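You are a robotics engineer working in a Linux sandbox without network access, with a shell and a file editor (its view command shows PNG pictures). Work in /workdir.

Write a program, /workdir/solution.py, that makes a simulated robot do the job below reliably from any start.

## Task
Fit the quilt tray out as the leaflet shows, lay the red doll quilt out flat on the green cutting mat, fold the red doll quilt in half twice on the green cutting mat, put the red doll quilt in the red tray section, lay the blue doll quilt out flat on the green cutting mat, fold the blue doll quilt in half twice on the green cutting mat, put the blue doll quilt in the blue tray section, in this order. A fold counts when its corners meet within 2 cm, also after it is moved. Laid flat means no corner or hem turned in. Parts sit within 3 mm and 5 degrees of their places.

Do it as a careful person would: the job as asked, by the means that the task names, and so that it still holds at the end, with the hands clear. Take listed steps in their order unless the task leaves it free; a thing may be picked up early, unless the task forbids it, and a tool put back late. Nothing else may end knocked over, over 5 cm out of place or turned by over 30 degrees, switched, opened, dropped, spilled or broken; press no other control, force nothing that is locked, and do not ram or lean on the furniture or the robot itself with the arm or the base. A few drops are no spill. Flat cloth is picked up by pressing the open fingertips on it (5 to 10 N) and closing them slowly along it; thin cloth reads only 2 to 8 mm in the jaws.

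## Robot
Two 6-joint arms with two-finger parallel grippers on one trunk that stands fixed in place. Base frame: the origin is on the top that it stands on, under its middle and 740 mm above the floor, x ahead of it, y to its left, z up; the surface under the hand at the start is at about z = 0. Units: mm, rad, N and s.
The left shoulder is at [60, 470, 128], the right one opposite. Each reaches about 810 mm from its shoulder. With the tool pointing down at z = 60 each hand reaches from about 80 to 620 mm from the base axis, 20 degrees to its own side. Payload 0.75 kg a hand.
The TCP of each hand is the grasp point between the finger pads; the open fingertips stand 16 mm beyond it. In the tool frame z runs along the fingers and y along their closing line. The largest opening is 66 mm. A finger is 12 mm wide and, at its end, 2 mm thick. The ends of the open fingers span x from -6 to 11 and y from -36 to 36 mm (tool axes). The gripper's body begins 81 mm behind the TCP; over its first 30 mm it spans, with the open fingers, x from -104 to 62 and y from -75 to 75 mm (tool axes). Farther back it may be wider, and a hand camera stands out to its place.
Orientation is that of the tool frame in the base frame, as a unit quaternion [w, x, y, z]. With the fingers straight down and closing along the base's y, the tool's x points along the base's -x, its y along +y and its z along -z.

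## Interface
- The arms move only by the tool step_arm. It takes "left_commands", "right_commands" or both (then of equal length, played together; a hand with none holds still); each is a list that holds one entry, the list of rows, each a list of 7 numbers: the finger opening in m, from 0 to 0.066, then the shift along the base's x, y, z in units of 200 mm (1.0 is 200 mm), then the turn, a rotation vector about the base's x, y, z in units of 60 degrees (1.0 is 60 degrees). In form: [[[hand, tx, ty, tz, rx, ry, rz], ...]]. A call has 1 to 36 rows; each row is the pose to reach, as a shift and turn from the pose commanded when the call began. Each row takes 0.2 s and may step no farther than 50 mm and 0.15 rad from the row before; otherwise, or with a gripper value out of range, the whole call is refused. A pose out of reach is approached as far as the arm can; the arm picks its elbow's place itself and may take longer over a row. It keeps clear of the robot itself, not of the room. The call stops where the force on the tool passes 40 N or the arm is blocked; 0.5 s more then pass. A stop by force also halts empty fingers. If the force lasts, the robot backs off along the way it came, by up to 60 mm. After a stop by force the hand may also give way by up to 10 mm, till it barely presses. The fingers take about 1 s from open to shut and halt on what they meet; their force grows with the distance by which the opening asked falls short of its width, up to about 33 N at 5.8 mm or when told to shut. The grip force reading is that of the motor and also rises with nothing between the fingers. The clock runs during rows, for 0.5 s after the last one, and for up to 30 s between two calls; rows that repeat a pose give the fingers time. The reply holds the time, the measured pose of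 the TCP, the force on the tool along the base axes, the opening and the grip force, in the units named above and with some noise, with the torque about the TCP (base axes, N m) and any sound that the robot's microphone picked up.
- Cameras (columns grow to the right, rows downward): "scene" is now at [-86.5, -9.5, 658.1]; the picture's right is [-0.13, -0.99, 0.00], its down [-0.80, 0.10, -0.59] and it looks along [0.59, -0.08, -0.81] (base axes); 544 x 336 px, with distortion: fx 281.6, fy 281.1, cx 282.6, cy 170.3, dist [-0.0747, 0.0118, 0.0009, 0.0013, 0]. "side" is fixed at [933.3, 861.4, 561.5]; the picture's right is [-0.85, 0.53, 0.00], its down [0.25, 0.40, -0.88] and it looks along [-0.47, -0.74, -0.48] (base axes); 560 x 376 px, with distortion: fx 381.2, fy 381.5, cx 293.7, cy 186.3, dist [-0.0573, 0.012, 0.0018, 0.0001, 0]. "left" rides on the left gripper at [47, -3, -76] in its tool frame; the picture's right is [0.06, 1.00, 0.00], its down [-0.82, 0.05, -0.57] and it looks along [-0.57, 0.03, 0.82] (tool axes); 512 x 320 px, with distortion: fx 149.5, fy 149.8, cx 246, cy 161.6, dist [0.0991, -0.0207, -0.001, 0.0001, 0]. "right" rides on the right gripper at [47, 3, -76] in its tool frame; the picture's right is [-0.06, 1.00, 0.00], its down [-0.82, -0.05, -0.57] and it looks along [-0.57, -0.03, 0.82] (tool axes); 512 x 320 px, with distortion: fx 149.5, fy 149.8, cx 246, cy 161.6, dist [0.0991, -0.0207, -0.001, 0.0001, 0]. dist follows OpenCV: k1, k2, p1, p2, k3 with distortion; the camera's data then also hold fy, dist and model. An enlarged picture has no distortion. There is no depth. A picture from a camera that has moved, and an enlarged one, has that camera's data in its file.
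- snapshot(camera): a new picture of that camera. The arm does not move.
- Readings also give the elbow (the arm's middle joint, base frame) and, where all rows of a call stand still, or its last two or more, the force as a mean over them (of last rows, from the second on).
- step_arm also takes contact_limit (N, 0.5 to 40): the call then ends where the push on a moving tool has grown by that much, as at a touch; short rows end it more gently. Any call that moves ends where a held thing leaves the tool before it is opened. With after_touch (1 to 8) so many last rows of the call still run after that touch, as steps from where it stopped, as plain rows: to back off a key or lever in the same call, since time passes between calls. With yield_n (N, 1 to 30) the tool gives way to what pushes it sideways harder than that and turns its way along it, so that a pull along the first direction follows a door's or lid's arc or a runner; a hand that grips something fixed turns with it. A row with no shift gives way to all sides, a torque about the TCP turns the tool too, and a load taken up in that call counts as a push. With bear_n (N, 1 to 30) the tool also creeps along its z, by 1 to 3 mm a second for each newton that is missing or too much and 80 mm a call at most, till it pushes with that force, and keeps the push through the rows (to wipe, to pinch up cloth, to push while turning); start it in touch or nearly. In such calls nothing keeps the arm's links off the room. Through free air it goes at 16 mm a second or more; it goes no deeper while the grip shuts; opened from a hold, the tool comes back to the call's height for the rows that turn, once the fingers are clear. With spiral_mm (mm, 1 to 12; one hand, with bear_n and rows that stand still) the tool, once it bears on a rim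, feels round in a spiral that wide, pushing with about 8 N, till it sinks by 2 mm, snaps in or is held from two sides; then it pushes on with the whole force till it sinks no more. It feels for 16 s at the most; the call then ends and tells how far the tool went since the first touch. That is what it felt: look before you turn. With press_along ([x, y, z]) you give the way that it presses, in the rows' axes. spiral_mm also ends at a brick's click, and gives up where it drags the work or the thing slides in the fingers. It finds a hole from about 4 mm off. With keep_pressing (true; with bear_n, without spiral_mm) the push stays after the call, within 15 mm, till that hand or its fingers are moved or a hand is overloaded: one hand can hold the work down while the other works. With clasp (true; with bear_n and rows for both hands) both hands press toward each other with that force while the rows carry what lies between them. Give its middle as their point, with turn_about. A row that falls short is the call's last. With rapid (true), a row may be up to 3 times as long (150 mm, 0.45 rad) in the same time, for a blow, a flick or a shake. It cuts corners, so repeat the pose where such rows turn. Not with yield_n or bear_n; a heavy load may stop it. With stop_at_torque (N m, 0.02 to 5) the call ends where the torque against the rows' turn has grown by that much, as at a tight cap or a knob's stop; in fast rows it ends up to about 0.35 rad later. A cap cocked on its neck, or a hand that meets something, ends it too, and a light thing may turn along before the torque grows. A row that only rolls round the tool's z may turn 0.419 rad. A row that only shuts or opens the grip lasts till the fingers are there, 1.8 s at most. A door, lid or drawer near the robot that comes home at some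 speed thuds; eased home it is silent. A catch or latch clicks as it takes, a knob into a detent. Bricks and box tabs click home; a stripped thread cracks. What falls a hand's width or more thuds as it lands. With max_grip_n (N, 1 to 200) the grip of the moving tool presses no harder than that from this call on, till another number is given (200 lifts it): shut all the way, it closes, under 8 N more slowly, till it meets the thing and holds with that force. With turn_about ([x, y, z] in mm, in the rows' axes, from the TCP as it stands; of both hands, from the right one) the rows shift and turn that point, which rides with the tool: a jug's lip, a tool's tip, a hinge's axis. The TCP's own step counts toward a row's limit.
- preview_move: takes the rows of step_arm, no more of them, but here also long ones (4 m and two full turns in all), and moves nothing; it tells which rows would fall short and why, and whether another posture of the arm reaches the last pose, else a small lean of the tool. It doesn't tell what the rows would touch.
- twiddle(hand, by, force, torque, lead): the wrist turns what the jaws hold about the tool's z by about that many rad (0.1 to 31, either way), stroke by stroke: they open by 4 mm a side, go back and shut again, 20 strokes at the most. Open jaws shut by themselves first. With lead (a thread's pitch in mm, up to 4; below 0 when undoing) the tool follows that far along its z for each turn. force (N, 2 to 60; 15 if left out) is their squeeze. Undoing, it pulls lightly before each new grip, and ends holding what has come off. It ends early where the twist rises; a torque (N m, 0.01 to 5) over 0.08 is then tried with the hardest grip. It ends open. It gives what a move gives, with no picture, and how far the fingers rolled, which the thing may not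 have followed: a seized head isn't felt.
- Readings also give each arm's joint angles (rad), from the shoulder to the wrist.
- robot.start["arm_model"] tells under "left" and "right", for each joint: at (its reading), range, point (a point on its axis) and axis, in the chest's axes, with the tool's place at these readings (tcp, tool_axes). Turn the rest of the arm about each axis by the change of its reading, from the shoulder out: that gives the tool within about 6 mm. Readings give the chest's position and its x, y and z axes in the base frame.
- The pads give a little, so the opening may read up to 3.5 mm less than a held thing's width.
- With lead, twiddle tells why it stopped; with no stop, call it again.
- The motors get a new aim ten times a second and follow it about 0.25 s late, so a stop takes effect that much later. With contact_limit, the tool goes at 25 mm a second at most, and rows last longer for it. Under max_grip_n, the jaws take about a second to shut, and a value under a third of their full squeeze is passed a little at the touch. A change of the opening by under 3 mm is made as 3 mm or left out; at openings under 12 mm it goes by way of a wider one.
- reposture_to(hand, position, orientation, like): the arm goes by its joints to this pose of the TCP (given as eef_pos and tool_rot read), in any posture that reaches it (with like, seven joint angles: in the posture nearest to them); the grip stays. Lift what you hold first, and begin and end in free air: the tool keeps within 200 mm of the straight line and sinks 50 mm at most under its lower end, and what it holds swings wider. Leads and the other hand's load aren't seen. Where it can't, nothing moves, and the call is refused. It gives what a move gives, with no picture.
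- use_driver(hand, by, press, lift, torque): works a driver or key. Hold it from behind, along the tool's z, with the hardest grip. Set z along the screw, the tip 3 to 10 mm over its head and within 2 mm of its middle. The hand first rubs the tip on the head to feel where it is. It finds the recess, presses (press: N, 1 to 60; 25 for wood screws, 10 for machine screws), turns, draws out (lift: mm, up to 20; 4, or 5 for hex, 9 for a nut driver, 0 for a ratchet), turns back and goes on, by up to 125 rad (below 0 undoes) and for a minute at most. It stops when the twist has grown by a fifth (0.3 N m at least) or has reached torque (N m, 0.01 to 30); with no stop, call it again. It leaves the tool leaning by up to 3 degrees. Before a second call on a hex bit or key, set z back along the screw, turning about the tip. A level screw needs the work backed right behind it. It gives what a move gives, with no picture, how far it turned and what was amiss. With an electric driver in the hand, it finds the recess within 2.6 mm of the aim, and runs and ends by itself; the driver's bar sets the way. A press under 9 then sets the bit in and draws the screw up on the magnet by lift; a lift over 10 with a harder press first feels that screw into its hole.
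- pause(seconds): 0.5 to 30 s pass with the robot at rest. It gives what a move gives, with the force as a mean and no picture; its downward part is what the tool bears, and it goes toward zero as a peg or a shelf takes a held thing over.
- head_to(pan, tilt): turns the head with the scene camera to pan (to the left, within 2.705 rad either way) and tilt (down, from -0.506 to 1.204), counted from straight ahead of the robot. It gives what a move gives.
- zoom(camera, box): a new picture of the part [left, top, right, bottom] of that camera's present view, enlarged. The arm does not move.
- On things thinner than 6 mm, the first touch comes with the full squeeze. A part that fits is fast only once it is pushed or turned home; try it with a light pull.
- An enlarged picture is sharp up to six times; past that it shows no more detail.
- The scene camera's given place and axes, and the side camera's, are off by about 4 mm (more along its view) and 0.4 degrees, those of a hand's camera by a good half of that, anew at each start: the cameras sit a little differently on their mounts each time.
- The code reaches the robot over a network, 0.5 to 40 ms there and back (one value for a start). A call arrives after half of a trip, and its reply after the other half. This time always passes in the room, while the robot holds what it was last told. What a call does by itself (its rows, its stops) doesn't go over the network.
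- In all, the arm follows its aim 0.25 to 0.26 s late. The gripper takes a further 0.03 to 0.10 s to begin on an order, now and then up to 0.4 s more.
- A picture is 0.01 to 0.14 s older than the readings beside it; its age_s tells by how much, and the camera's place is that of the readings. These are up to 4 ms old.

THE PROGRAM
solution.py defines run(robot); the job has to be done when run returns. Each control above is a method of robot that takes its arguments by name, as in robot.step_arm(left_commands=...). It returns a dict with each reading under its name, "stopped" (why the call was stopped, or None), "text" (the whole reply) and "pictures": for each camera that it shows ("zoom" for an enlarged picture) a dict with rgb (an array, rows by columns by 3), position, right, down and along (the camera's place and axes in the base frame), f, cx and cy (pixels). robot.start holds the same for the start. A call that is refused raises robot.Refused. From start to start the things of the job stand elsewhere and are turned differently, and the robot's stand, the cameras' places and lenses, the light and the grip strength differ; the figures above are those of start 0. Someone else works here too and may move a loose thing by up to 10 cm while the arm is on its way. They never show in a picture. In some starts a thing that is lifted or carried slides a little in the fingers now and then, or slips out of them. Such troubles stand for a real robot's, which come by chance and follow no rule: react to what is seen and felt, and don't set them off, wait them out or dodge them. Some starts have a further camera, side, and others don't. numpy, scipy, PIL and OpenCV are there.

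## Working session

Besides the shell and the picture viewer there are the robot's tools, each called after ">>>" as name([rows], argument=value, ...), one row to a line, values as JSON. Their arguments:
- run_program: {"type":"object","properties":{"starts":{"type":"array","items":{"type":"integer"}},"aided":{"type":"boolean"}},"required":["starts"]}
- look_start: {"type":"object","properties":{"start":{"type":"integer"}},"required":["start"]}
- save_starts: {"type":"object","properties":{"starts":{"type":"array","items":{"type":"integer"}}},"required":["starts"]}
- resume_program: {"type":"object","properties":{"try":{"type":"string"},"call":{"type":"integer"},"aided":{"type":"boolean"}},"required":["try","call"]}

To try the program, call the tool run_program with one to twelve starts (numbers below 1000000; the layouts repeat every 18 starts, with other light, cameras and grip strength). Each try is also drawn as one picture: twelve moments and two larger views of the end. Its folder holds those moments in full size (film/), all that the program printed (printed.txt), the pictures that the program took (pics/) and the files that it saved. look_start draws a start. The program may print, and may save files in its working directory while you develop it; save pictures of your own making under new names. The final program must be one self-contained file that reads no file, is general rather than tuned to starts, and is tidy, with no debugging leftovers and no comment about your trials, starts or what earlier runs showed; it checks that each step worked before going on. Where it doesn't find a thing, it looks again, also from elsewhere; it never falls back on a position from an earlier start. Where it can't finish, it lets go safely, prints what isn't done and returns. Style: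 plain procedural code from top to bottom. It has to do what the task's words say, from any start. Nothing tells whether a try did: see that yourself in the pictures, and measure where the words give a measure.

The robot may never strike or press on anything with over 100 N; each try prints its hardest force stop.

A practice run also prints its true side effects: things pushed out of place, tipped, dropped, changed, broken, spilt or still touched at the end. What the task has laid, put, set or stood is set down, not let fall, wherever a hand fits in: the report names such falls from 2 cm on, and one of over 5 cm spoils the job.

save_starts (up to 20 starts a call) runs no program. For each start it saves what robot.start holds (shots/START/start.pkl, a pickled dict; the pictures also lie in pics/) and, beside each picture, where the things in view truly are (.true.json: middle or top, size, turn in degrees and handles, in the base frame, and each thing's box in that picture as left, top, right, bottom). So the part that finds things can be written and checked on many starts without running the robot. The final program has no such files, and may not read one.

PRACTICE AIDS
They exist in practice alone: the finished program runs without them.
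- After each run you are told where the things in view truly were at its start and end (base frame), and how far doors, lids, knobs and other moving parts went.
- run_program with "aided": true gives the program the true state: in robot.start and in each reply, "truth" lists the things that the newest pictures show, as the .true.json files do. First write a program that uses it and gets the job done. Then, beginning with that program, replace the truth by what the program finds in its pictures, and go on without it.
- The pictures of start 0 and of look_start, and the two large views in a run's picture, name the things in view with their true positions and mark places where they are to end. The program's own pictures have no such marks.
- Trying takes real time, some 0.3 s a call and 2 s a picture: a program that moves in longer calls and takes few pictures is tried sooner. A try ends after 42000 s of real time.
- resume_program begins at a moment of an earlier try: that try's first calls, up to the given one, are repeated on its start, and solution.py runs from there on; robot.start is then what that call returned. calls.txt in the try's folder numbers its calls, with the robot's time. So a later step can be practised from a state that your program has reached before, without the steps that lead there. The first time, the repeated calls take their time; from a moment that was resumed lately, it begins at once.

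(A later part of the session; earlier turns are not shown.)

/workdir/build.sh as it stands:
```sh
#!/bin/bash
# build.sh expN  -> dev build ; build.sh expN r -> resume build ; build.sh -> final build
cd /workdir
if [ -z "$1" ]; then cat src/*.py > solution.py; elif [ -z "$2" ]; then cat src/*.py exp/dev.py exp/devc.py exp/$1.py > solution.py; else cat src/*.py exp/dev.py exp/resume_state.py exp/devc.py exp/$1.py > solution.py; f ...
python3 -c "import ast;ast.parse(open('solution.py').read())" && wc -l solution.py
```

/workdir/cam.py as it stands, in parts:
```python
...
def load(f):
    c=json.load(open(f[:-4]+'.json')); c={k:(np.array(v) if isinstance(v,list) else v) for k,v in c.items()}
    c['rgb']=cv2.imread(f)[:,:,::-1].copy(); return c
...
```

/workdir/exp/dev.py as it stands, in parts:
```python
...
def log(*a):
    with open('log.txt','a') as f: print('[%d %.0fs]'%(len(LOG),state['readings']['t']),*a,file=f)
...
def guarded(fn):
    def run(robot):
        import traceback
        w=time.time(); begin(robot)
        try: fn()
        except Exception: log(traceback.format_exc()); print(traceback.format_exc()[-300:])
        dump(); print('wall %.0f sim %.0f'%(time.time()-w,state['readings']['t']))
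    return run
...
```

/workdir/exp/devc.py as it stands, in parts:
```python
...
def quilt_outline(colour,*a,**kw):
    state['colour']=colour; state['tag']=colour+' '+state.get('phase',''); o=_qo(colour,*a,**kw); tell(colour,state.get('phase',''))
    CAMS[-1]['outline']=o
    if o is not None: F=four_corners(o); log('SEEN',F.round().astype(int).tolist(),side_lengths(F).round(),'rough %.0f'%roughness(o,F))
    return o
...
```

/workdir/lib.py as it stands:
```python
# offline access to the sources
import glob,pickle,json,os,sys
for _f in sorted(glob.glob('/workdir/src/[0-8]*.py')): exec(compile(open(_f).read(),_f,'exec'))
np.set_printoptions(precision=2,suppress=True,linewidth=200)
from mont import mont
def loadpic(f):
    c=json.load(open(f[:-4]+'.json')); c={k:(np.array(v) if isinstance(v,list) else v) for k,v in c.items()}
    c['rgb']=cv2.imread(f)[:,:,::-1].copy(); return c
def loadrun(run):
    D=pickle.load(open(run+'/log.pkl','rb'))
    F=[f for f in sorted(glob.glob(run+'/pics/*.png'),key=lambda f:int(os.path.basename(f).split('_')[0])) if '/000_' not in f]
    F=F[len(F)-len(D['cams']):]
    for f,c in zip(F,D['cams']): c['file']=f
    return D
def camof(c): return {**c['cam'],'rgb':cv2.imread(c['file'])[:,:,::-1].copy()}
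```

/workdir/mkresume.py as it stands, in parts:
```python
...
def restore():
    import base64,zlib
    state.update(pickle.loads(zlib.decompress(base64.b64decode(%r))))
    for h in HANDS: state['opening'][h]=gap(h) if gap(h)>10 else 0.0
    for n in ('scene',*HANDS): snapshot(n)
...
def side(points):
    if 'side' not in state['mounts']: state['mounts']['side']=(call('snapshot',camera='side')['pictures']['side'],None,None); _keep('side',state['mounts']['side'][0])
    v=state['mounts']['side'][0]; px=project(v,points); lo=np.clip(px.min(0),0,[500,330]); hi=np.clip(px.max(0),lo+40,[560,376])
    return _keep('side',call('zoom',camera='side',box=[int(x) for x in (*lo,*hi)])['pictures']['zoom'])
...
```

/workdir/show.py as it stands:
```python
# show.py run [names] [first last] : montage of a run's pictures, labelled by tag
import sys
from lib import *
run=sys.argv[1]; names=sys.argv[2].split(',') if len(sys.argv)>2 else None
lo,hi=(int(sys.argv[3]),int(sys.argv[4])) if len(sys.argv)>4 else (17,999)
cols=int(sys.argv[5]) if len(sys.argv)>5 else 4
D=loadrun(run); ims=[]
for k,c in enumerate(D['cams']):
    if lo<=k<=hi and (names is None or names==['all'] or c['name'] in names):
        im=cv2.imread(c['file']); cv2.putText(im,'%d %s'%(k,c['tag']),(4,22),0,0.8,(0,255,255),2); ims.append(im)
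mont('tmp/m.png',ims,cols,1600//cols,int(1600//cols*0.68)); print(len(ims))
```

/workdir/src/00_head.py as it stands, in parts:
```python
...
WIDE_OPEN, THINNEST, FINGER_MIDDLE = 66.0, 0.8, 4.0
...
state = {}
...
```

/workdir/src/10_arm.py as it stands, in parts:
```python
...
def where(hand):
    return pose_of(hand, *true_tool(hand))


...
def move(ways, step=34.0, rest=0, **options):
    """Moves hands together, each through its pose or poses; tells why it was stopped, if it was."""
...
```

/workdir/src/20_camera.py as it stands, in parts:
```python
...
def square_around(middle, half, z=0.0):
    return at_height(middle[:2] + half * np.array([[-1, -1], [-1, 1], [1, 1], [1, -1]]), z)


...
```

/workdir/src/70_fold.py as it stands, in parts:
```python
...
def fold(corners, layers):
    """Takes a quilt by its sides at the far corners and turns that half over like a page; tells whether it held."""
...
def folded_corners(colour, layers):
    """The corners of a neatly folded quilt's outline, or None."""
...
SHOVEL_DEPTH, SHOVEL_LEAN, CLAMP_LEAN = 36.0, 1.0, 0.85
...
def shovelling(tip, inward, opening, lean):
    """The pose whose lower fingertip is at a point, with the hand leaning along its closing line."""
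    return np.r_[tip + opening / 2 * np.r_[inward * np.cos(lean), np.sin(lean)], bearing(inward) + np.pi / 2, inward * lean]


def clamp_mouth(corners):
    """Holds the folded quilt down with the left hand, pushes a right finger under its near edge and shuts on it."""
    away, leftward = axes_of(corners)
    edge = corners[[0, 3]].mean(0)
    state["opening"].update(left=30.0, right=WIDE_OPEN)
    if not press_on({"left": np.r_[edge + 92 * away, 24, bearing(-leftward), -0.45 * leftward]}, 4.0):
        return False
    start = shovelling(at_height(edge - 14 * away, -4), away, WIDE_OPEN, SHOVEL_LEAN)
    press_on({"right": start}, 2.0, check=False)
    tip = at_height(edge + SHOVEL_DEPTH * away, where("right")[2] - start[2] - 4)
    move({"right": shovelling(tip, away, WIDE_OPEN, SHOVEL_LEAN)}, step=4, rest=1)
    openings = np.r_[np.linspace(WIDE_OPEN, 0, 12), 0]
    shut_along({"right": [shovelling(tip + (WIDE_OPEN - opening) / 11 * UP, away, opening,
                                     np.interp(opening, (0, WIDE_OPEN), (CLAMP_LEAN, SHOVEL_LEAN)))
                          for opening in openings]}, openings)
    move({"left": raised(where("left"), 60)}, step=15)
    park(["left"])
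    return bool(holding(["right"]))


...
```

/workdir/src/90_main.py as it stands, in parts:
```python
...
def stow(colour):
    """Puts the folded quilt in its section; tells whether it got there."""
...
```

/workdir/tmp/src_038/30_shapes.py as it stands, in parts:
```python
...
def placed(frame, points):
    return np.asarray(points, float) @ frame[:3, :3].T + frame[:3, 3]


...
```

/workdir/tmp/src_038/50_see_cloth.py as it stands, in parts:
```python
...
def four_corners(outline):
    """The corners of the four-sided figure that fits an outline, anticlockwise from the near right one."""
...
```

```bash
cd /workdir; grep -vE "pic [0-9]" runs/044*/log.txt | cut -c1-260; python3 show.py runs/044_start2 all 4 40 5
```

```text
[4 197s] TRUE red  [[498, 62, 3], [203, 69, 7], [197, 64, 9], [486, 63, 10]] open 0.52 top 17.0
[4 197s] SEEN [[201, -67], [488, -77], [491, 62], [195, 73]] [288. 138. 296. 140.] rough 8
[4 197s] FOLDED red 2 True
[4 197s] >> fold 2 {'kind': 'end2', 'bite': 25.0, 'rise': 9.0, 'press': 5.0, 'held': 14.0, 'tilt': 0.55}
[5 202s]   move left (484.0 39.8 39.5 | -92.0 -14.8 -40.8) err (-6.4 3.9 -10.1 | 0.3 -0.9 1.0) F [2.0, -0.7, 2.7] gap 40.3 
[5 202s]   move right (483.6 -40.4 39.5 | 88.0 -12.1 36.5) err (-0.2 -0.6 -9.3 | -0.4 -1.0 -0.3) F [2.0, 0.8, 3.2] gap 40.3 
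[7 204s]   move left (484.0 39.8 13.5 | -92.0 -14.8 -40.8) err (1.5 -1.3 0.1 | 0.2 0.3 -0.0) F [-11.5, 6.6, 1.7] gap 40.3 
[7 204s]   move right (483.6 -40.4 13.5 | 88.0 -12.1 36.5) err (-0.4 -1.9 -2.7 | -0.3 -0.3 0.1) F [8.0, 2.9, 7.0] gap 39.9 
[8 206s]   hold left {'bear_n': 5.0, 'press_along': [0, 0, -1]} (487.8 37.3 11.3 | -92.0 -14.2 -41.5) F [-8.3, 6.9, 8.0] gap 39.5 0.1 
[8 206s]   hold right {'bear_n': 5.0, 'press_along': [0, 0, -1]} (483.3 -42.4 10.7 | 87.5 -12.4 36.9) F [7.4, 2.5, 8.0] gap 39.5 0.1 
[10 208s] TRUE red f2shut [[478, 58, 5], [214, 75, 7], [207, 70, 9], [480, 56, 20]] open 0.47 top 31.0
[10 208s] STAGE f2shut [('l', [473, 39, 10], [(0, [17, 3, -11]), (3, [5, 0, -20])], 8.0), ('r', [468, -41, 11], [(3, [-84, -16, 47]), (0, [-77, -20, 60])], 7.6)]
[12 208s] PINCH {'left': ('(465.0 40.5 0.0 | -92.0 -1.4 -41.2)', 8.0), 'right': ('(464.6 -39.7 0.0 | 88.0 1.3 36.1)', 7.6)}
[13 212s]   move left (204.4 48.2 33.0 | -104.1 24.1 -43.9) err (31.6 0.3 35.4 | 1.8 -6.1 2.4) F [1.7, -5.0, 1.5] gap 4.2 out of reach
[13 212s]   move right (216.1 -34.0 33.0 | 98.5 28.4 36.8) err (17.3 1.0 29.2 | -0.3 -4.1 -1.1) F [0.5, 3.6, 2.7] gap 4.6 out of reach
[14 212s] TRUE red f2end pack at [214.  75.] order [1 2 0 3] d [[-8, -5], [23, -7], [18, -9]] z [ 7.  9. 67. 77.] top 77.0 SPREAD 31
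[14 212s] STAGE f2end [('l', [236, 49, 68], [(0, [16, -1, -11]), (3, [7, -1, -18])], 4.2), ('r', [233, -33, 62], [(3, [-89, -5, 44]), (0, [-85, -5, 55])], 4.6)]
[17 215s]   move left (230.2 83.3 120.0 | -103.0 18.7 -42.1) err (-0.9 -0.5 1.0 | 0.4 -0.5 -0.4) F [3.5, -6.8, -1.8] gap 24.3 
[17 215s]   move right (223.9 -66.4 112.3 | 98.0 24.8 35.6) err (-0.3 -3.1 -2.5 | 0.4 -0.6 -0.3) F [2.6, 7.0, -3.1] gap 23.9 
[18 221s]   move left (250.0 490.0 200.0 | 0.0 0.0 0.0) err (0.4 -2.2 4.4 | -0.1 0.1 0.8) F [-4.3, -0.4, -3.9] gap 24.3 
[18 221s]   move right (250.0 -490.0 200.0 | 0.0 0.0 0.0) err (-1.1 3.8 7.0 | -0.0 -0.0 -1.1) F [-3.8, 0.2, -4.4] gap 23.9 
[19 221s] TRUE red fold2 pack at [214.  76.] order [1 2 3 0] d [[-8, -6], [-24, -8], [-12, -9]] z [ 6.  8.  8. 22.] top 32.0 SPREAD 25
[19 221s] SEEN [[196, -71], [337, -70], [351, 69], [192, 77]] [141. 140. 159. 148.] rough 7
[21 221s] TRUE red fold2 pack at [214.  76.] order [1 2 3 0] d [[-8, -6], [-24, -8], [-12, -9]] z [ 6.  8.  8. 22.] top 32.0 SPREAD 25
[21 221s] SEEN [[196, -71], [337, -70], [351, 69], [192, 76]] [141. 140. 159. 147.] rough 7
[21 221s] FOLDED red 4 True
[22 225s]   move left (269.2 1.4 57.0 | -1.2 0.0 0.0) err (-2.6 4.8 -9.3 | -0.2 -0.2 1.5) F [0.8, -1.6, 2.9] gap 40.3 
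[24 226s]   move left (269.2 1.4 31.0 | -1.2 0.0 0.0) err (2.2 0.4 1.0 | 0.1 -0.1 -0.1) F [-0.1, -1.9, 3.7] gap 40.3 
[25 228s]   hold left {'bear_n': 4.0, 'press_along': [0, 0, -1]} (271.5 1.7 15.2 | -1.2 0.0 -0.2) F [-0.2, -1.3, 6.4] gap 40.3 0.1 
[26 231s]   move left (382.9 5.0 15.2 | 0.0 0.0 -0.0) err (-8.6 -10.3 -2.9 | -0.9 0.3 -0.9) F [-10.6, 10.7, 6.4] gap 39.9 
[27 232s]   move left (374.2 -5.3 62.3 | -0.9 0.3 -0.9) err (8.1 9.4 -16.2 | 1.2 -0.3 1.5) F [-6.4, 8.4, -3.0] gap 40.3 
[28 236s]   move left (250.0 490.0 200.0 | 0.0 0.0 0.0) err (-1.4 -7.3 16.7 | 0.1 0.1 -1.8) F [3.6, 0.2, -2.7] gap 40.3 
[29 236s] TRUE red slide pack at [318.  71.] order [1 2 3 0] d [[-8, -5], [-23, -8], [-11, -9]] z [ 6.  8.  8. 22.] top 32.0 SPREAD 24
[29 236s] SEEN [[306, -72], [445, -72], [455, 66], [298, 70]] [139. 139. 157. 143.] rough 6
[29 236s] FOLDED red 4 True
[30 236s] TRUE red section pack at [318.  71.] order [1 2 3 0] d [[-8, -5], [-23, -8], [-11, -9]] z [ 6.  8.  8. 22.] top 32.0 SPREAD 24
[30 236s] >> put_away
[31 241s]   move left (394.0 -2.2 59.0 | -90.8 -0.3 -25.8) err (-0.4 8.0 -9.2 | 0.1 -0.6 0.4) F [1.2, -1.5, 3.4] gap 30.0 
[33 242s]   move left (394.0 -2.2 33.0 | -90.8 -0.3 -25.8) err (0.7 -0.6 -1.3 | -0.1 -0.2 0.1) F [-6.4, 8.1, 1.7] gap 30.0 
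[34 244s]   hold left {'bear_n': 4.0, 'press_along': [0, 0, -1]} (398.0 -6.4 18.9 | -91.0 0.1 -26.4) F [0.9, -0.1, 5.3] gap 30.0 0.0 
[35 250s]   move right (305.9 -1.1 58.8 | 89.2 57.3 -0.8) err (-1.3 -1.3 -9.5 | 1.2 -0.7 0.1) F [0.1, 1.1, 2.4] gap 66.1 
[36 251s]   move right (305.9 -1.1 32.8 | 89.2 57.3 -0.8) err (0.8 0.8 1.5 | -0.5 0.1 0.1) F [-0.6, -8.3, 1.7] gap 66.1 
[37 253s]   hold right {'bear_n': 2.0, 'press_along': [0, 0, -1]} (306.8 1.3 31.2 | 88.9 57.6 -0.6) F [-0.9, -9.8, 4.6] gap 65.7 0.1 
[38 256s]   move right (355.9 -1.7 31.2 | 89.2 57.3 -0.8) err (-22.8 12.3 -0.0 | 2.6 0.0 2.6) F [-9.1, -9.4, 6.5] gap 65.4 
[40 259s] TRUE red pashut pack at [320.  52.] order [1 2 3 0] d [[-8, -5], [-16, -13], [-9, 4]] z [ 3.  3.  3. 27.] top 44.0 SPREAD 21
[40 259s] STAGE pashut [('r', [346, -2, 15], [(3, [-40, 37, -25]), (2, [-48, 32, -19]), (1, [-53, 27, -13]), (0, [-58, 15, -36])], 8.7)]
[42 261s]   move left (399.0 -5.8 77.5 | -90.5 0.2 -26.6) err (-3.5 2.3 -11.8 | -0.2 -0.9 1.5) F [2.6, -1.7, -4.9] gap 30.0 
[43 266s]   move left (250.0 490.0 200.0 | 0.0 0.0 0.0) err (-1.0 -2.5 14.4 | -0.4 0.7 1.2) F [0.3, -0.1, -4.0] gap 30.0 
[44 269s]   move right (375.7 -91.9 240.0 | 88.5 25.8 -0.3) err (-6.8 -0.6 -15.4 | 0.5 -1.1 -1.3) F [2.4, 5.1, -1.7] gap 7.6 
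[45 269s]     fit r229 1 q 0.88 [368.6 -420.8 -0.2 | yaw -1.7 tilt 0.2 -0.1] moved (0.2 -0.1 0.1 | -0.1 -0.1 0.0)
[46 275s]   move right (262.1 -550.4 239.7 | -1.7 -0.8 -28.6) err (-1.6 1.2 13.0 | 0.7 0.9 -0.9) F [6.3, 2.0, 3.1] gap 7.2 
[47 275s]     fit r229 1 q 0.88 [368.7 -420.9 -0.5 | yaw -1.7 tilt 0.1 -0.0] moved (0.1 -0.1 -0.4 | 0.0 0.0 0.0)
[48 280s]   move right (267.9 -375.9 21.2 | -1.7 -0.9 -29.8) err (1.0 -4.7 0.8 | -0.8 -0.2 -1.0) F [-4.7, -6.1, 5.5] gap 7.2 
[49 280s] TRUE red paend pack at [ 282. -395.] order [1 2 3 0] d [[39, 40], [23, 48], [45, 40]] z [ 7.  9. 11. 44.] top 59.0 SPREAD 60
[49 280s] STAGE paend [('r', [269, -381, 22], [(1, [-14, -4, 20]), (3, [-35, 36, -8]), (2, [-52, 31, -3]), (0, [-58, 13, -33])], 7.2)]
[51 281s]   hold right {} (269.6 -379.3 22.2 | -2.4 -0.9 -30.3) F [-3.1, -4.7, 9.0] gap 29.3 0.0 
[52 283s]   move right (270.4 -349.1 74.0 | -2.4 -0.9 -30.3) err (-1.0 0.8 -1.7 | -0.4 -0.2 -0.1) F [0.5, -0.1, -6.0] gap 30.0 
[53 286s]   move right (250.0 -490.0 200.0 | 0.0 0.0 0.0) err (0.0 4.3 -0.2 | -0.4 -0.0 0.7) F [-4.0, -0.5, -2.5] gap 30.0 
[54 286s] TRUE red section pack at [ 282. -391.] order [1 2 3 0] d [[51, 38], [52, 53], [51, 42]] z [ 9.  9.  9. 22.] top 40.0 SPREAD 74
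[54 286s] True
21
```

View /workdir/tmp/m.png

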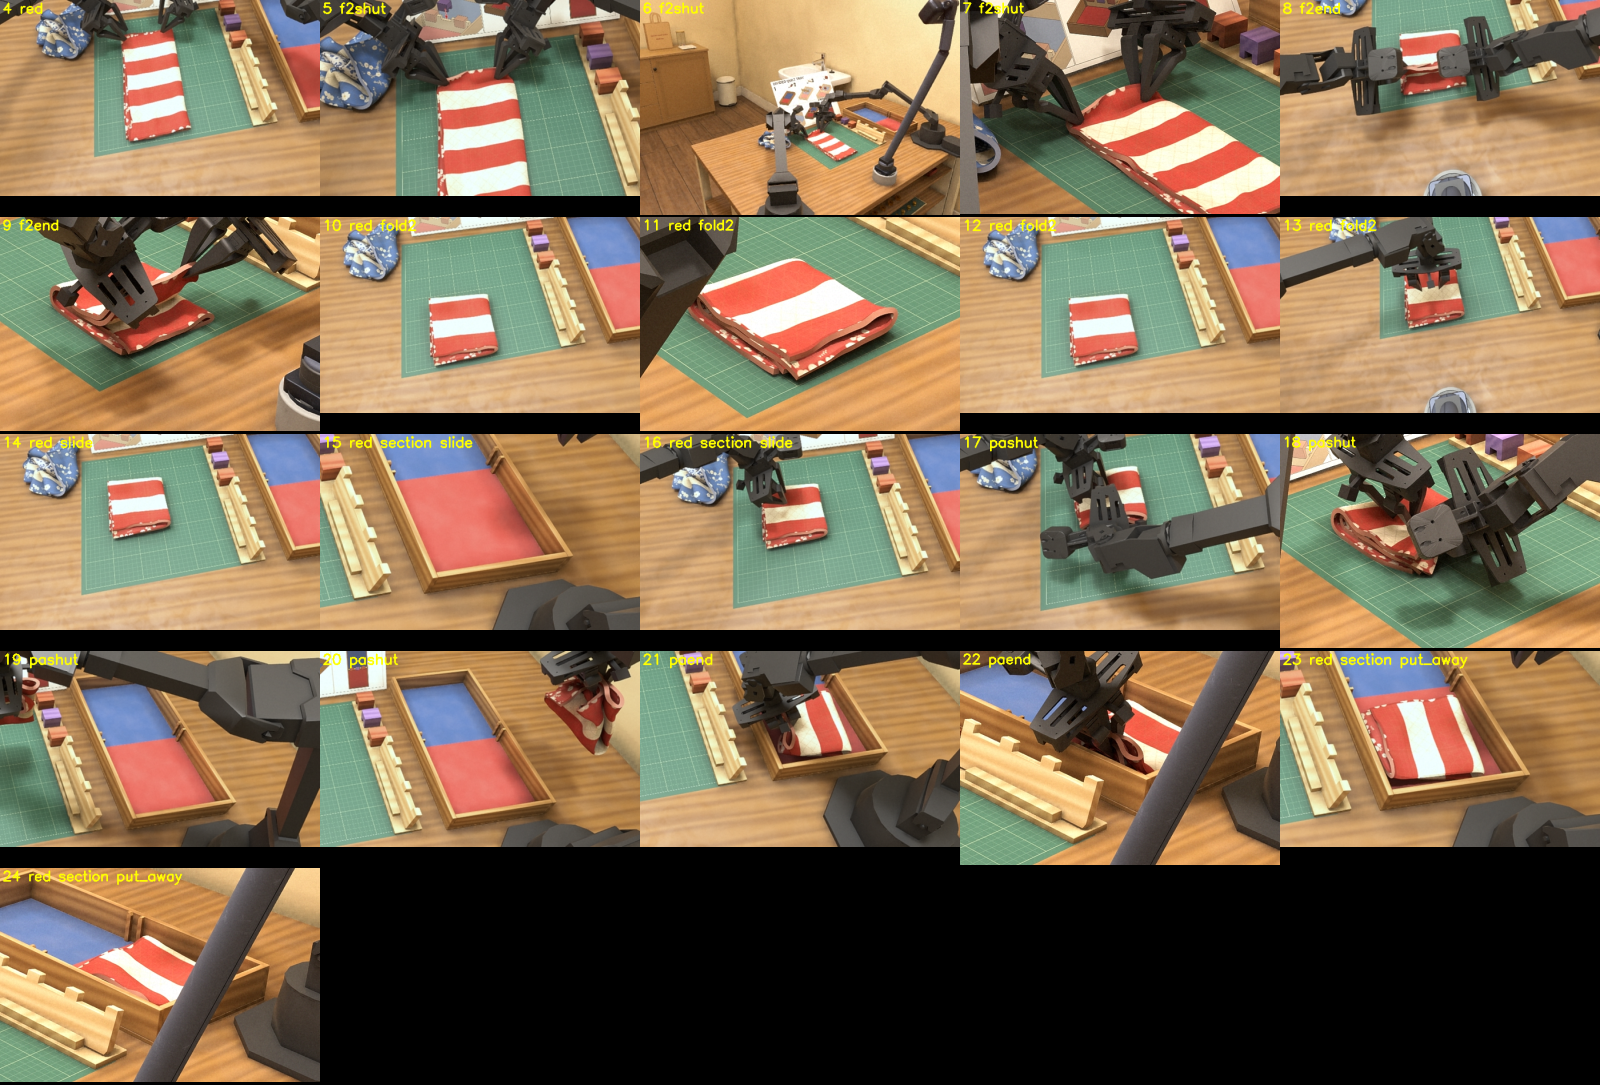

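```bash
cd /workdir; python3 -c "
import pickle
D=pickle.load(open('/workdir/runs/044_start2/log.pkl','rb'))
for l in D['log']:
    for t in l['r']['text'].splitlines():
        if 'reach' in t: print(t[:300])
"; grep -vE "pic [0-9]" runs/039*/log.txt | cut -c1-220 | sed -n 12,45p
```

```text
left hand out of reach, approached as far as the arm can: row 16 (row 16: the arm can't take that pose from this posture; short by 19.0 mm and 0.035 rad)
[11 208s] FOLDED red 4 True
[12 213s]   move left (308.2 49.7 57.0 | -92.8 -1.0 -20.0) err (-1.0 1.5 -7.4 | -0.1 -1.0 0.7) F [1.2, -0.4, 3.4] gap 39.5 
[13 214s]   move left (308.2 49.7 37.0 | -92.8 -1.0 -20.0) err (-1.1 0.7 -2.0 | 0.2 -0.2 0.1) F [0.4, -0.7, 4.2] gap 39.5 
[14 216s]   hold left {'bear_n': 4.0, 'press_along': [0, 0, -1]} (307.6 49.9 18.0 | -92.6 -1.1 -20.0) F [0.1, 0.0, 6.1] gap 39.5 0.0 
[15 220s]   move right (304.5 -27.2 53.3 | -2.8 2.8 58.9) err (0.9 -2.8 -1.0 | -0.7 0.5 -0.7) F [1.7, 1.1, 2.5] gap 66.1 
[16 221s]   move right (304.5 -27.2 33.3 | -2.8 2.8 58.9) err (-0.9 0.1 -0.7 | -0.2 -0.3 -0.1) F [-2.5, -4.2, 5.1] gap 65.7 
[17 223s]   hold right {'bear_n': 2.0, 'press_along': [0, 0, -1]} (303.8 -26.8 32.6 | -3.0 2.6 59.0) F [-2.7, -4.9, 5.3] gap 65.7 0.1 
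[18 223s] TRUE red borne pack at [240. -15.] order [1 2 3 0] d [[-4, -4], [-1, -12], [-4, 3]] z [ 3.  8. 14. 21.] top 33.0 SPREAD 15
[20 223s] dz 4.281640035811417
[21 225s]   move right (305.6 -5.2 32.6 | -2.8 2.8 58.9) err (6.8 -3.8 0.1 | -1.3 1.0 0.1) F [-3.1, -10.1, 7.6] gap 65.7 
[22 225s] TRUE red in 8 pack at [240. -15.] order [1 2 3 0] d [[-4, -4], [-1, -12], [-4, 3]] z [ 3.  8. 14. 21.] top 33.0 SPREAD 15
[24 226s]   move right (306.3 8.8 32.6 | -2.8 2.8 58.9) err (5.5 -1.9 -0.1 | -0.3 0.6 -0.2) F [-2.3, -10.1, 7.9] gap 65.7 
[25 226s] TRUE red in 22 pack at [241. -15.] order [1 2 3 0] d [[-5, -4], [-2, -12], [-5, 3]] z [ 3.  8. 14. 20.] top 32.0 SPREAD 15
[27 228s]   move right (306.9 22.8 32.6 | -2.8 2.8 58.9) err (1.0 -0.4 0.1 | 0.2 0.2 -0.2) F [-1.9, -10.9, 7.3] gap 65.7 
[28 228s] TRUE red in 36 pack at [246. -16.] order [1 2 3 0] d [[-7, -3], [-5, -11], [-9, 4]] z [ 3.  7. 14. 21.] top 41.0 SPREAD 16
[30 231s] PINCH 10.3 (292.3 17.5 14.1 | -1.2 0.8 49.6)
[31 231s] TRUE red shut pack at [244. -16.] order [1 2 0 3] d [[-8, -4], [-10, 5], [-7, -9]] z [ 3. 18. 29. 30.] top 43.0 SPREAD 14
[33 233s]   move left (305.6 48.2 76.8 | -92.7 -1.1 -20.2) err (2.9 -1.3 -3.0 | -0.4 -0.1 0.4) F [1.0, -1.5, -4.6] gap 39.5 
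[34 237s]   move left (250.0 490.0 200.0 | 0.0 0.0 0.0) err (0.2 -1.6 9.9 | -0.1 0.6 1.1) F [-2.6, -1.1, -5.8] gap 39.5 
[35 241s]   move right (295.6 77.4 240.0 | -2.8 1.1 22.9) err (2.8 -2.9 -12.5 | -0.6 1.8 2.7) F [-8.5, -14.7, -7.8] gap 9.5 
[36 241s] TRUE red hang pack at [256.  36.] order [1 2 0 3] d [[-14, 7], [-17, 26], [-14, 12]] z [227. 244. 254. 261.] top 270.0 SPREAD 31
[38 241s]     fit r229 1 q 0.89 [368.4 -420.7 -0.4 | yaw -1.7 tilt 0.0 0.0] moved (0.0 -0.0 -0.1 | 0.0 0.0 0.0)
[39 245s]   move right (270.3 -284.9 239.6 | -1.7 0.8 28.6) err (-2.6 -3.8 8.4 | -0.2 -0.8 0.7) F [5.7, 3.6, 2.2] gap 9.5 
[40 250s]   move right (265.2 -459.7 21.6 | -1.7 0.7 22.9) err (-1.8 6.3 4.0 | 0.5 0.0 1.7) F [2.2, 1.3, 7.2] gap 9.9 
[41 250s] TRUE red down pack at [ 218. -491.] order [1 2 0 3] d [[-9, 1], [-12, 18], [-9, 6]] z [19. 40. 51. 58.] top 67.0 SPREAD 22
[42 251s]   hold right {} (263.6 -456.2 24.1 | -1.1 0.9 23.9) F [1.8, -1.1, 2.4] gap 30.0 0.0 
[43 253s]   move right (262.7 -480.5 78.9 | -1.1 0.9 23.9) err (1.4 -1.6 1.7 | 0.1 0.2 -0.2) F [0.6, 0.6, -4.3] gap 30.0 
[44 255s]   move right (250.0 -490.0 200.0 | 0.0 0.0 0.0) err (1.2 0.7 -1.2 | 0.4 -0.0 0.2) F [-3.3, 0.1, -3.4] gap 30.0 
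[45 255s] TRUE red stowed pack at [ 204. -491.] order [1 2 3 0] d [[-3, -4], [2, -9], [-4, 8]] z [ 9. 14. 21. 27.] top 40.0 SPREAD 18
```

```bash
cd /workdir; python3 - <<'E'
p='src/70_fold.py'; s=open(p).read()
s=s.replace('''def clamp_mouth(corners):''','''def push_to(hand, goal):
    """Slides a hand to a pose against friction, which makes it lag; then takes the strain off the arm."""
    start, sent = where(hand), np.zeros(6)
    for _ in range(4):
        way = (goal - where(hand)) * [1, 1, 0, 0, 0, 0]
        if np.linalg.norm(way) < 3 or np.linalg.norm(sent) > np.linalg.norm(goal[:2] - start[:2]) + 40:
            break
        move({hand: where(hand) + way}, step=4, rest=1)
        sent += way
    move({hand: where(hand) - 0.8 * (start + sent - where(hand)) * [1, 1, 0, 0, 0, 0]}, step=10)


def clamp_mouth(corners):''')
s=s.replace('''    move({"right": shovelling(tip, away, WIDE_OPEN, SHOVEL_LEAN)}, step=4, rest=1)
''','''    push_to("right", shovelling(tip, away, WIDE_OPEN, SHOVEL_LEAN))
''')
open(p,'w').write(s)
E
cat > exp/h2.py <<'E'
def main():
    restore(); state['pics']=True
    c=folded_corners('red',2)
    if c is not None:
        fold(c,2); c=four_corners(quilt_outline('red',24)); side(square_around(c.mean(0),110,10))
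    log(stow('red')); side(square_around(placed(state['tray'],[-102,0,0]),140,30))
run=guarded(main)
E
cat exp/hfold.py exp/h2.py > exp/_h.py; ./build.sh _h r
```

```text
1862 solution.py
```

>>> resume_program(try="043_start2", call=111, aided=true)

```text
start 2: the program ran to its end; ended at 299 s after 61 calls; force stops 0; side effects: none; picture: runs/045_start2/film.png
truly, at the start (base frame, mm): oak quilt tray middle [382.0, -418.0, 25.0], turned -91.0 degrees; tray divider middle [291.0, -233.0, 36.0], turned 0.0 degrees; cedar block middle [421.0, -234.0, 24.0], turned 0.0 degrees; lavender block middle [481.0, -234.0, 24.0], turned 0.0 degrees; cedar block middle [541.0, -234.0, 24.0], turned 0.0 degrees; red doll quilt middle [298.0, 218.0, 20.0], its own corners [[296.0, 214.0, 3.0], [377.0, 276.0, 10.0], [418.0, 149.0, 22.0], [221.0, 128.0, 3.0]], 35% lying open; green cutting mat top [380.0, -50.0, 0.0], turned -90.0 degrees; red tray section top [278.0, -416.0, 6.0], turned -91.0 degrees; blue doll quilt middle [548.0, 211.0, 22.0], its own corners [[460.0, 215.0, 3.0], [576.0, 277.0, 3.0], [668.0, 195.0, 9.0], [546.0, 214.0, 74.0]], 28% lying open; blue tray section top [486.0, -420.0, 6.0], turned -91.0 degrees; fittings holder middle [376.0, -233.0, 10.0], turned -90.0 degrees
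truly, at the end (base frame, mm): oak quilt tray middle [382.0, -416.0, 25.0], turned -92.0 degrees; tray divider middle [291.0, -237.0, 36.0], turned 0.0 degrees; cedar block middle [421.0, -234.0, 24.0], turned 0.0 degrees; lavender block middle [481.0, -234.0, 24.0], turned 0.0 degrees; cedar block middle [541.0, -234.0, 24.0], turned 0.0 degrees; red doll quilt middle [280.0, -404.0, 19.0], its own corners [[348.0, -336.0, 28.0], [343.0, -345.0, 9.0], [337.0, -329.0, 11.0], [345.0, -326.0, 19.0]], 27% lying open; green cutting mat top [380.0, -50.0, 0.0], turned -90.0 degrees; red tray section top [278.0, -413.0, 6.0], turned -92.0 degrees; blue doll quilt middle [548.0, 211.0, 22.0], its own corners [[460.0, 215.0, 3.0], [576.0, 277.0, 3.0], [668.0, 195.0, 9.0], [546.0, 214.0, 74.0]], 28% lying open; blue tray section top [486.0, -419.0, 6.0], turned -92.0 degrees; fittings holder middle [376.0, -233.0, 10.0], turned -90.0 degrees
wall 936 sim 299
```

```bash
cd /workdir; grep -vE "pic [0-9]|250.0 -?490" runs/045*/log.txt | cut -c1-230; python3 show.py runs/045_start2 all 5 40 5
```

```text
[4 197s] TRUE red  [[498, 62, 3], [203, 69, 7], [197, 64, 9], [486, 63, 10]] open 0.52 top 17.0
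[4 197s] SEEN [[201, -67], [488, -77], [491, 61], [195, 73]] [288. 138. 296. 140.] rough 8
[4 197s] FOLDED red 2 True
[4 197s] >> fold 2 {'bite': 28.0, 'rise': 7.0, 'press': 7.0, 'low': 24.0, 'beyond': 0.0, 'skew': 0.0, 'lean': 0.1, 'pull': 7.0}
[5 201s]   move left (468.8 53.6 38.5 | -2.1 -0.4 -10.1) err (-5.5 0.4 -10.9 | -0.2 -1.0 1.2) F [1.5, -1.3, 2.8] gap 40.3 
[5 201s]   move right (466.4 -67.5 38.5 | -2.1 0.4 10.1) err (-3.6 -0.5 -7.0 | 0.2 -0.6 -0.9) F [1.7, 0.9, 3.2] gap 40.3 
[7 202s]   move left (468.8 53.6 12.5 | -2.1 -0.4 -10.1) err (0.1 2.8 -3.3 | 0.2 -0.3 0.3) F [2.4, -3.1, 2.4] gap 40.3 
[7 202s]   move right (466.4 -67.5 12.5 | -2.1 0.4 10.1) err (0.4 -1.6 -2.3 | -0.3 -0.0 -0.1) F [-0.8, -0.8, 2.8] gap 40.3 
[8 204s]   hold left {'bear_n': 7.0, 'press_along': [0, 0, -1]} (469.5 55.5 3.9 | -1.7 -0.5 -10.2) F [-1.0, 1.3, 11.7] gap 40.3 0.6 
[8 204s]   hold right {'bear_n': 7.0, 'press_along': [0, 0, -1]} (467.1 -68.6 4.7 | -2.6 0.5 10.2) F [-2.4, -2.9, 10.9] gap 40.7 0.8 
[10 206s] TRUE red f2shut [[494, 46, 12], [209, 69, 7], [202, 62, 10], [477, 43, 25]] open 0.48 top 25.0
[10 206s] STAGE f2shut [('l', [473, 37, 5], [(3, [-4, -1, -21]), (0, [-21, 7, -10])], 6.5), ('r', [472, -49, 5], [(3, [0, 93, 14]), (0, [-16, 92, 28])], 7.2)]
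[12 206s] PINCH {'left': ('(468.1 33.9 0.0 | -2.1 0.0 0.0)', 6.5), 'right': ('(467.2 -47.8 0.0 | -2.1 0.0 0.0)', 7.2)}
[14 216s]   move left (216.0 53.1 33.0 | -182.1 -1.3 -34.4) err (-5.6 -0.6 -3.9 | -0.6 -1.5 1.7) F [1.0, -2.5, 2.8] gap 6.1 
[14 216s]   move right (222.6 -48.0 33.0 | 177.9 1.3 34.4) err (-6.3 0.5 -3.3 | -0.2 -1.3 -1.5) F [-2.3, -3.5, 0.8] gap 3.4 
[15 217s]   move left (216.0 53.1 24.0 | -182.1 -1.3 -34.4) err (-0.5 -1.1 1.3 | 0.1 -0.0 -0.1) F [1.0, -3.6, 3.7] gap 6.1 
[15 217s]   move right (222.6 -48.0 24.0 | 177.9 1.3 34.4) err (0.1 -0.1 0.3 | 0.1 -0.0 -0.0) F [0.2, 4.3, 2.9] gap 3.4 
[16 217s] TRUE red f2end pack at [212.  69.] order [1 2 0 3] d [[-7, -6], [-21, -16], [14, -4]] z [ 7. 11. 32. 42.] top 48.0 SPREAD 37
[16 217s] STAGE f2end [('l', [215, 52, 25], [(2, [-11, -17, 6]), (3, [10, -1, -21])], 6.1), ('r', [223, -48, 24], [(0, [-35, -87, 50]), (2, [-22, -84, 73])], 3.4)]
[18 218s]   hold left {} (217.3 53.9 23.0 | -181.9 -1.0 -34.2) F [0.9, -1.2, 1.6] gap 25.8 0.1 
[18 218s]   hold right {} (224.3 -50.5 22.1 | 178.5 1.7 34.2) F [1.5, 1.4, 1.1] gap 25.5 0.0 
[19 220s]   move left (218.3 87.6 72.7 | -181.9 -1.0 -34.2) err (-0.0 -1.4 0.6 | -0.3 -0.4 -0.1) F [4.1, -5.9, -3.4] gap 25.8 
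[19 220s]   move right (222.7 -84.2 71.7 | 178.5 1.7 34.2) err (0.4 0.7 -0.6 | 0.1 -0.3 -0.3) F [3.4, 6.8, -2.7] gap 25.5 
[22 228s] TRUE red fold2 pack at [211.  69.] order [1 2 3 0] d [[-7, -6], [-8, 6], [-21, -11]] z [ 7.  8. 15. 23.] top 43.0 SPREAD 24
[22 228s] SEEN [[205, -70], [339, -73], [344, 68], [202, 70]] [134. 141. 142. 140.] rough 5
[24 228s] TRUE red fold2 pack at [211.  69.] order [1 2 3 0] d [[-7, -6], [-8, 6], [-21, -11]] z [ 7.  8. 15. 23.] top 43.0 SPREAD 24
[24 228s] SEEN [[205, -71], [339, -72], [344, 68], [202, 71]] [134. 140. 142. 142.] rough 6
[24 228s] FOLDED red 4 True
[25 232s]   move left (272.5 -1.3 57.0 | -0.9 0.0 0.0) err (-1.9 5.0 -10.5 | 0.1 -0.1 1.2) F [0.4, -1.0, 2.5] gap 39.9 
[27 234s]   move left (272.5 -1.3 31.0 | -0.9 0.0 0.0) err (0.3 0.1 0.5 | 0.2 0.0 0.2) F [-0.1, 0.2, 4.9] gap 39.9 
[28 236s]   hold left {'bear_n': 4.0, 'press_along': [0, 0, -1]} (273.7 -1.2 15.4 | -0.7 0.2 0.1) F [0.2, -0.3, 6.0] gap 39.9 0.0 
[29 238s]   move left (377.0 5.0 15.4 | 0.0 0.0 -0.0) err (-9.6 -10.9 -2.7 | -1.3 0.2 -1.3) F [-9.9, 11.7, 7.2] gap 39.9 
[30 240s]   move left (367.4 -5.9 62.7 | -1.3 0.2 -1.3) err (10.3 10.9 -17.0 | 1.2 -0.6 1.5) F [-2.4, 3.0, -3.4] gap 39.9 
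[32 244s] TRUE red slide pack at [305.  68.] order [1 2 3 0] d [[-7, -7], [-8, 4], [-14, -5]] z [ 6.  8. 14. 23.] top 43.0 SPREAD 15
[32 244s] SEEN [[302, -70], [437, -74], [443, 67], [301, 69]] [136. 141. 143. 139.] rough 5
[32 244s] FOLDED red 4 True
[33 244s] TRUE red section pack at [305.  68.] order [1 2 3 0] d [[-7, -7], [-8, 4], [-14, -5]] z [ 6.  8. 14. 23.] top 43.0 SPREAD 15
[33 244s] >> put_away
[34 248s]   move left (393.1 -2.6 59.0 | -91.3 -0.6 -25.8) err (-1.2 6.9 -9.1 | 0.3 -0.8 0.6) F [0.7, -1.8, 2.9] gap 30.0 
[36 250s]   move left (393.1 -2.6 33.0 | -91.3 -0.6 -25.8) err (0.2 0.8 -1.6 | -0.0 -0.0 0.1) F [1.0, -0.8, 3.2] gap 30.0 
[37 252s]   hold left {'bear_n': 4.0, 'press_along': [0, 0, -1]} (393.7 -2.7 18.4 | -91.3 -0.4 -26.0) F [-0.6, 1.2, 5.9] gap 30.0 0.6 
[38 257s]   move right (304.9 -0.6 58.8 | 88.7 57.3 -1.3) err (-2.2 -1.1 -9.7 | 1.5 -0.8 0.2) F [0.1, 1.3, 1.5] gap 65.7 
[39 258s]   move right (304.9 -0.6 32.8 | 88.7 57.3 -1.3) err (0.2 1.4 0.9 | -0.2 0.3 0.1) F [-1.4, -8.6, 1.9] gap 65.7 
[40 260s]   hold right {'bear_n': 2.0, 'press_along': [0, 0, -1]} (305.6 1.5 31.3 | 88.7 57.9 -1.0) F [-2.2, -8.6, 5.8] gap 65.4 0.1 
[41 264s]   move right (354.9 -1.7 31.3 | 88.7 57.9 -1.0) err (-23.9 12.5 -0.4 | 2.3 -0.3 2.8) F [-11.7, -11.5, 7.8] gap 65.0 
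[42 266s]   move right (354.9 -1.7 30.9 | 91.0 57.5 1.8) err (-18.3 14.3 -0.1 | 2.8 -0.1 2.6) F [-10.8, 6.8, 3.9] gap 64.6 
[43 268s]   move right (354.9 -1.7 30.8 | 93.8 57.4 4.4) err (-12.5 12.1 -0.1 | 2.4 -0.4 1.9) F [-14.8, 10.0, 2.5] gap 64.2 
[44 270s]   move right (298.5 41.4 30.7 | 96.2 57.0 6.3) err (45.2 -34.1 -0.1 | -5.7 0.9 -6.5) F [-5.7, -11.3, 4.5] gap 64.2 
[46 272s] TRUE red pashut pack at [315.  49.] order [1 2 3 0] d [[-13, 3], [-16, 15], [-15, 14]] z [ 5. 11. 15. 24.] top 52.0 SPREAD 22
[46 272s] STAGE pashut [('r', [344, 1, 12], [(1, [-48, 25, -19]), (2, [-50, 29, -32]), (0, [-61, 20, -42]), (3, [-62, 28, -37])], 10.6)]
[48 274s]   move left (398.8 -0.4 77.5 | -90.6 0.0 -26.3) err (-3.8 -2.7 -7.6 | -0.9 -0.8 0.8) F [1.2, 0.2, -4.7] gap 30.0 
[50 282s]   move right (373.1 -89.0 240.0 | 87.8 25.8 -0.6) err (-6.6 3.3 -11.2 | 0.4 -1.1 -1.0) F [4.0, 5.9, -0.5] gap 9.9 
[51 282s]     fit r229 1 q 0.87 [368.6 -420.8 -0.1 | yaw -1.7 tilt 0.2 -0.1] moved (0.2 -0.1 0.1 | -0.1 -0.1 0.0)
[52 288s]   move right (262.1 -550.4 239.7 | -1.7 -0.8 -28.6) err (-1.3 -0.4 9.4 | 1.3 0.9 -0.6) F [5.6, 2.2, 3.8] gap 9.5 
[53 288s]     fit r229 1 q 0.88 [368.7 -420.9 -0.5 | yaw -1.7 tilt 0.1 -0.1] moved (0.1 -0.1 -0.4 | 0.0 0.0 0.0)
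[54 293s]   move right (267.9 -375.9 21.2 | -1.7 -0.9 -29.8) err (0.5 -4.2 3.1 | -1.2 -0.1 -1.2) F [-4.0, -5.8, 6.0] gap 9.9 
[55 293s] TRUE red paend pack at [ 315. -349.] order [1 2 3 0] d [[6, 9], [13, 11], [14, 2]] z [11. 38. 44. 49.] top 65.0 SPREAD 17
[55 293s] STAGE paend [('r', [268, -380, 24], [(1, [-45, 36, -5]), (2, [-51, 30, -33]), (0, [-59, 18, -39]), (3, [-58, 29, -40])], 9.9)]
[57 294s]   hold right {} (269.3 -379.8 25.2 | -1.9 -0.9 -30.7) F [-5.1, -8.5, 13.0] gap 27.7 0.1 
[58 296s]   move right (270.2 -349.2 76.7 | -1.9 -0.9 -30.7) err (-1.9 0.5 -3.1 | -1.0 -0.1 0.2) F [1.3, 0.4, -5.2] gap 30.0 
[60 299s] TRUE red section pack at [ 330. -348.] order [1 2 3 0] d [[-6, 16], [2, 19], [5, 9]] z [ 9. 11. 19. 28.] top 37.0 SPREAD 19
[60 299s] True
20
```

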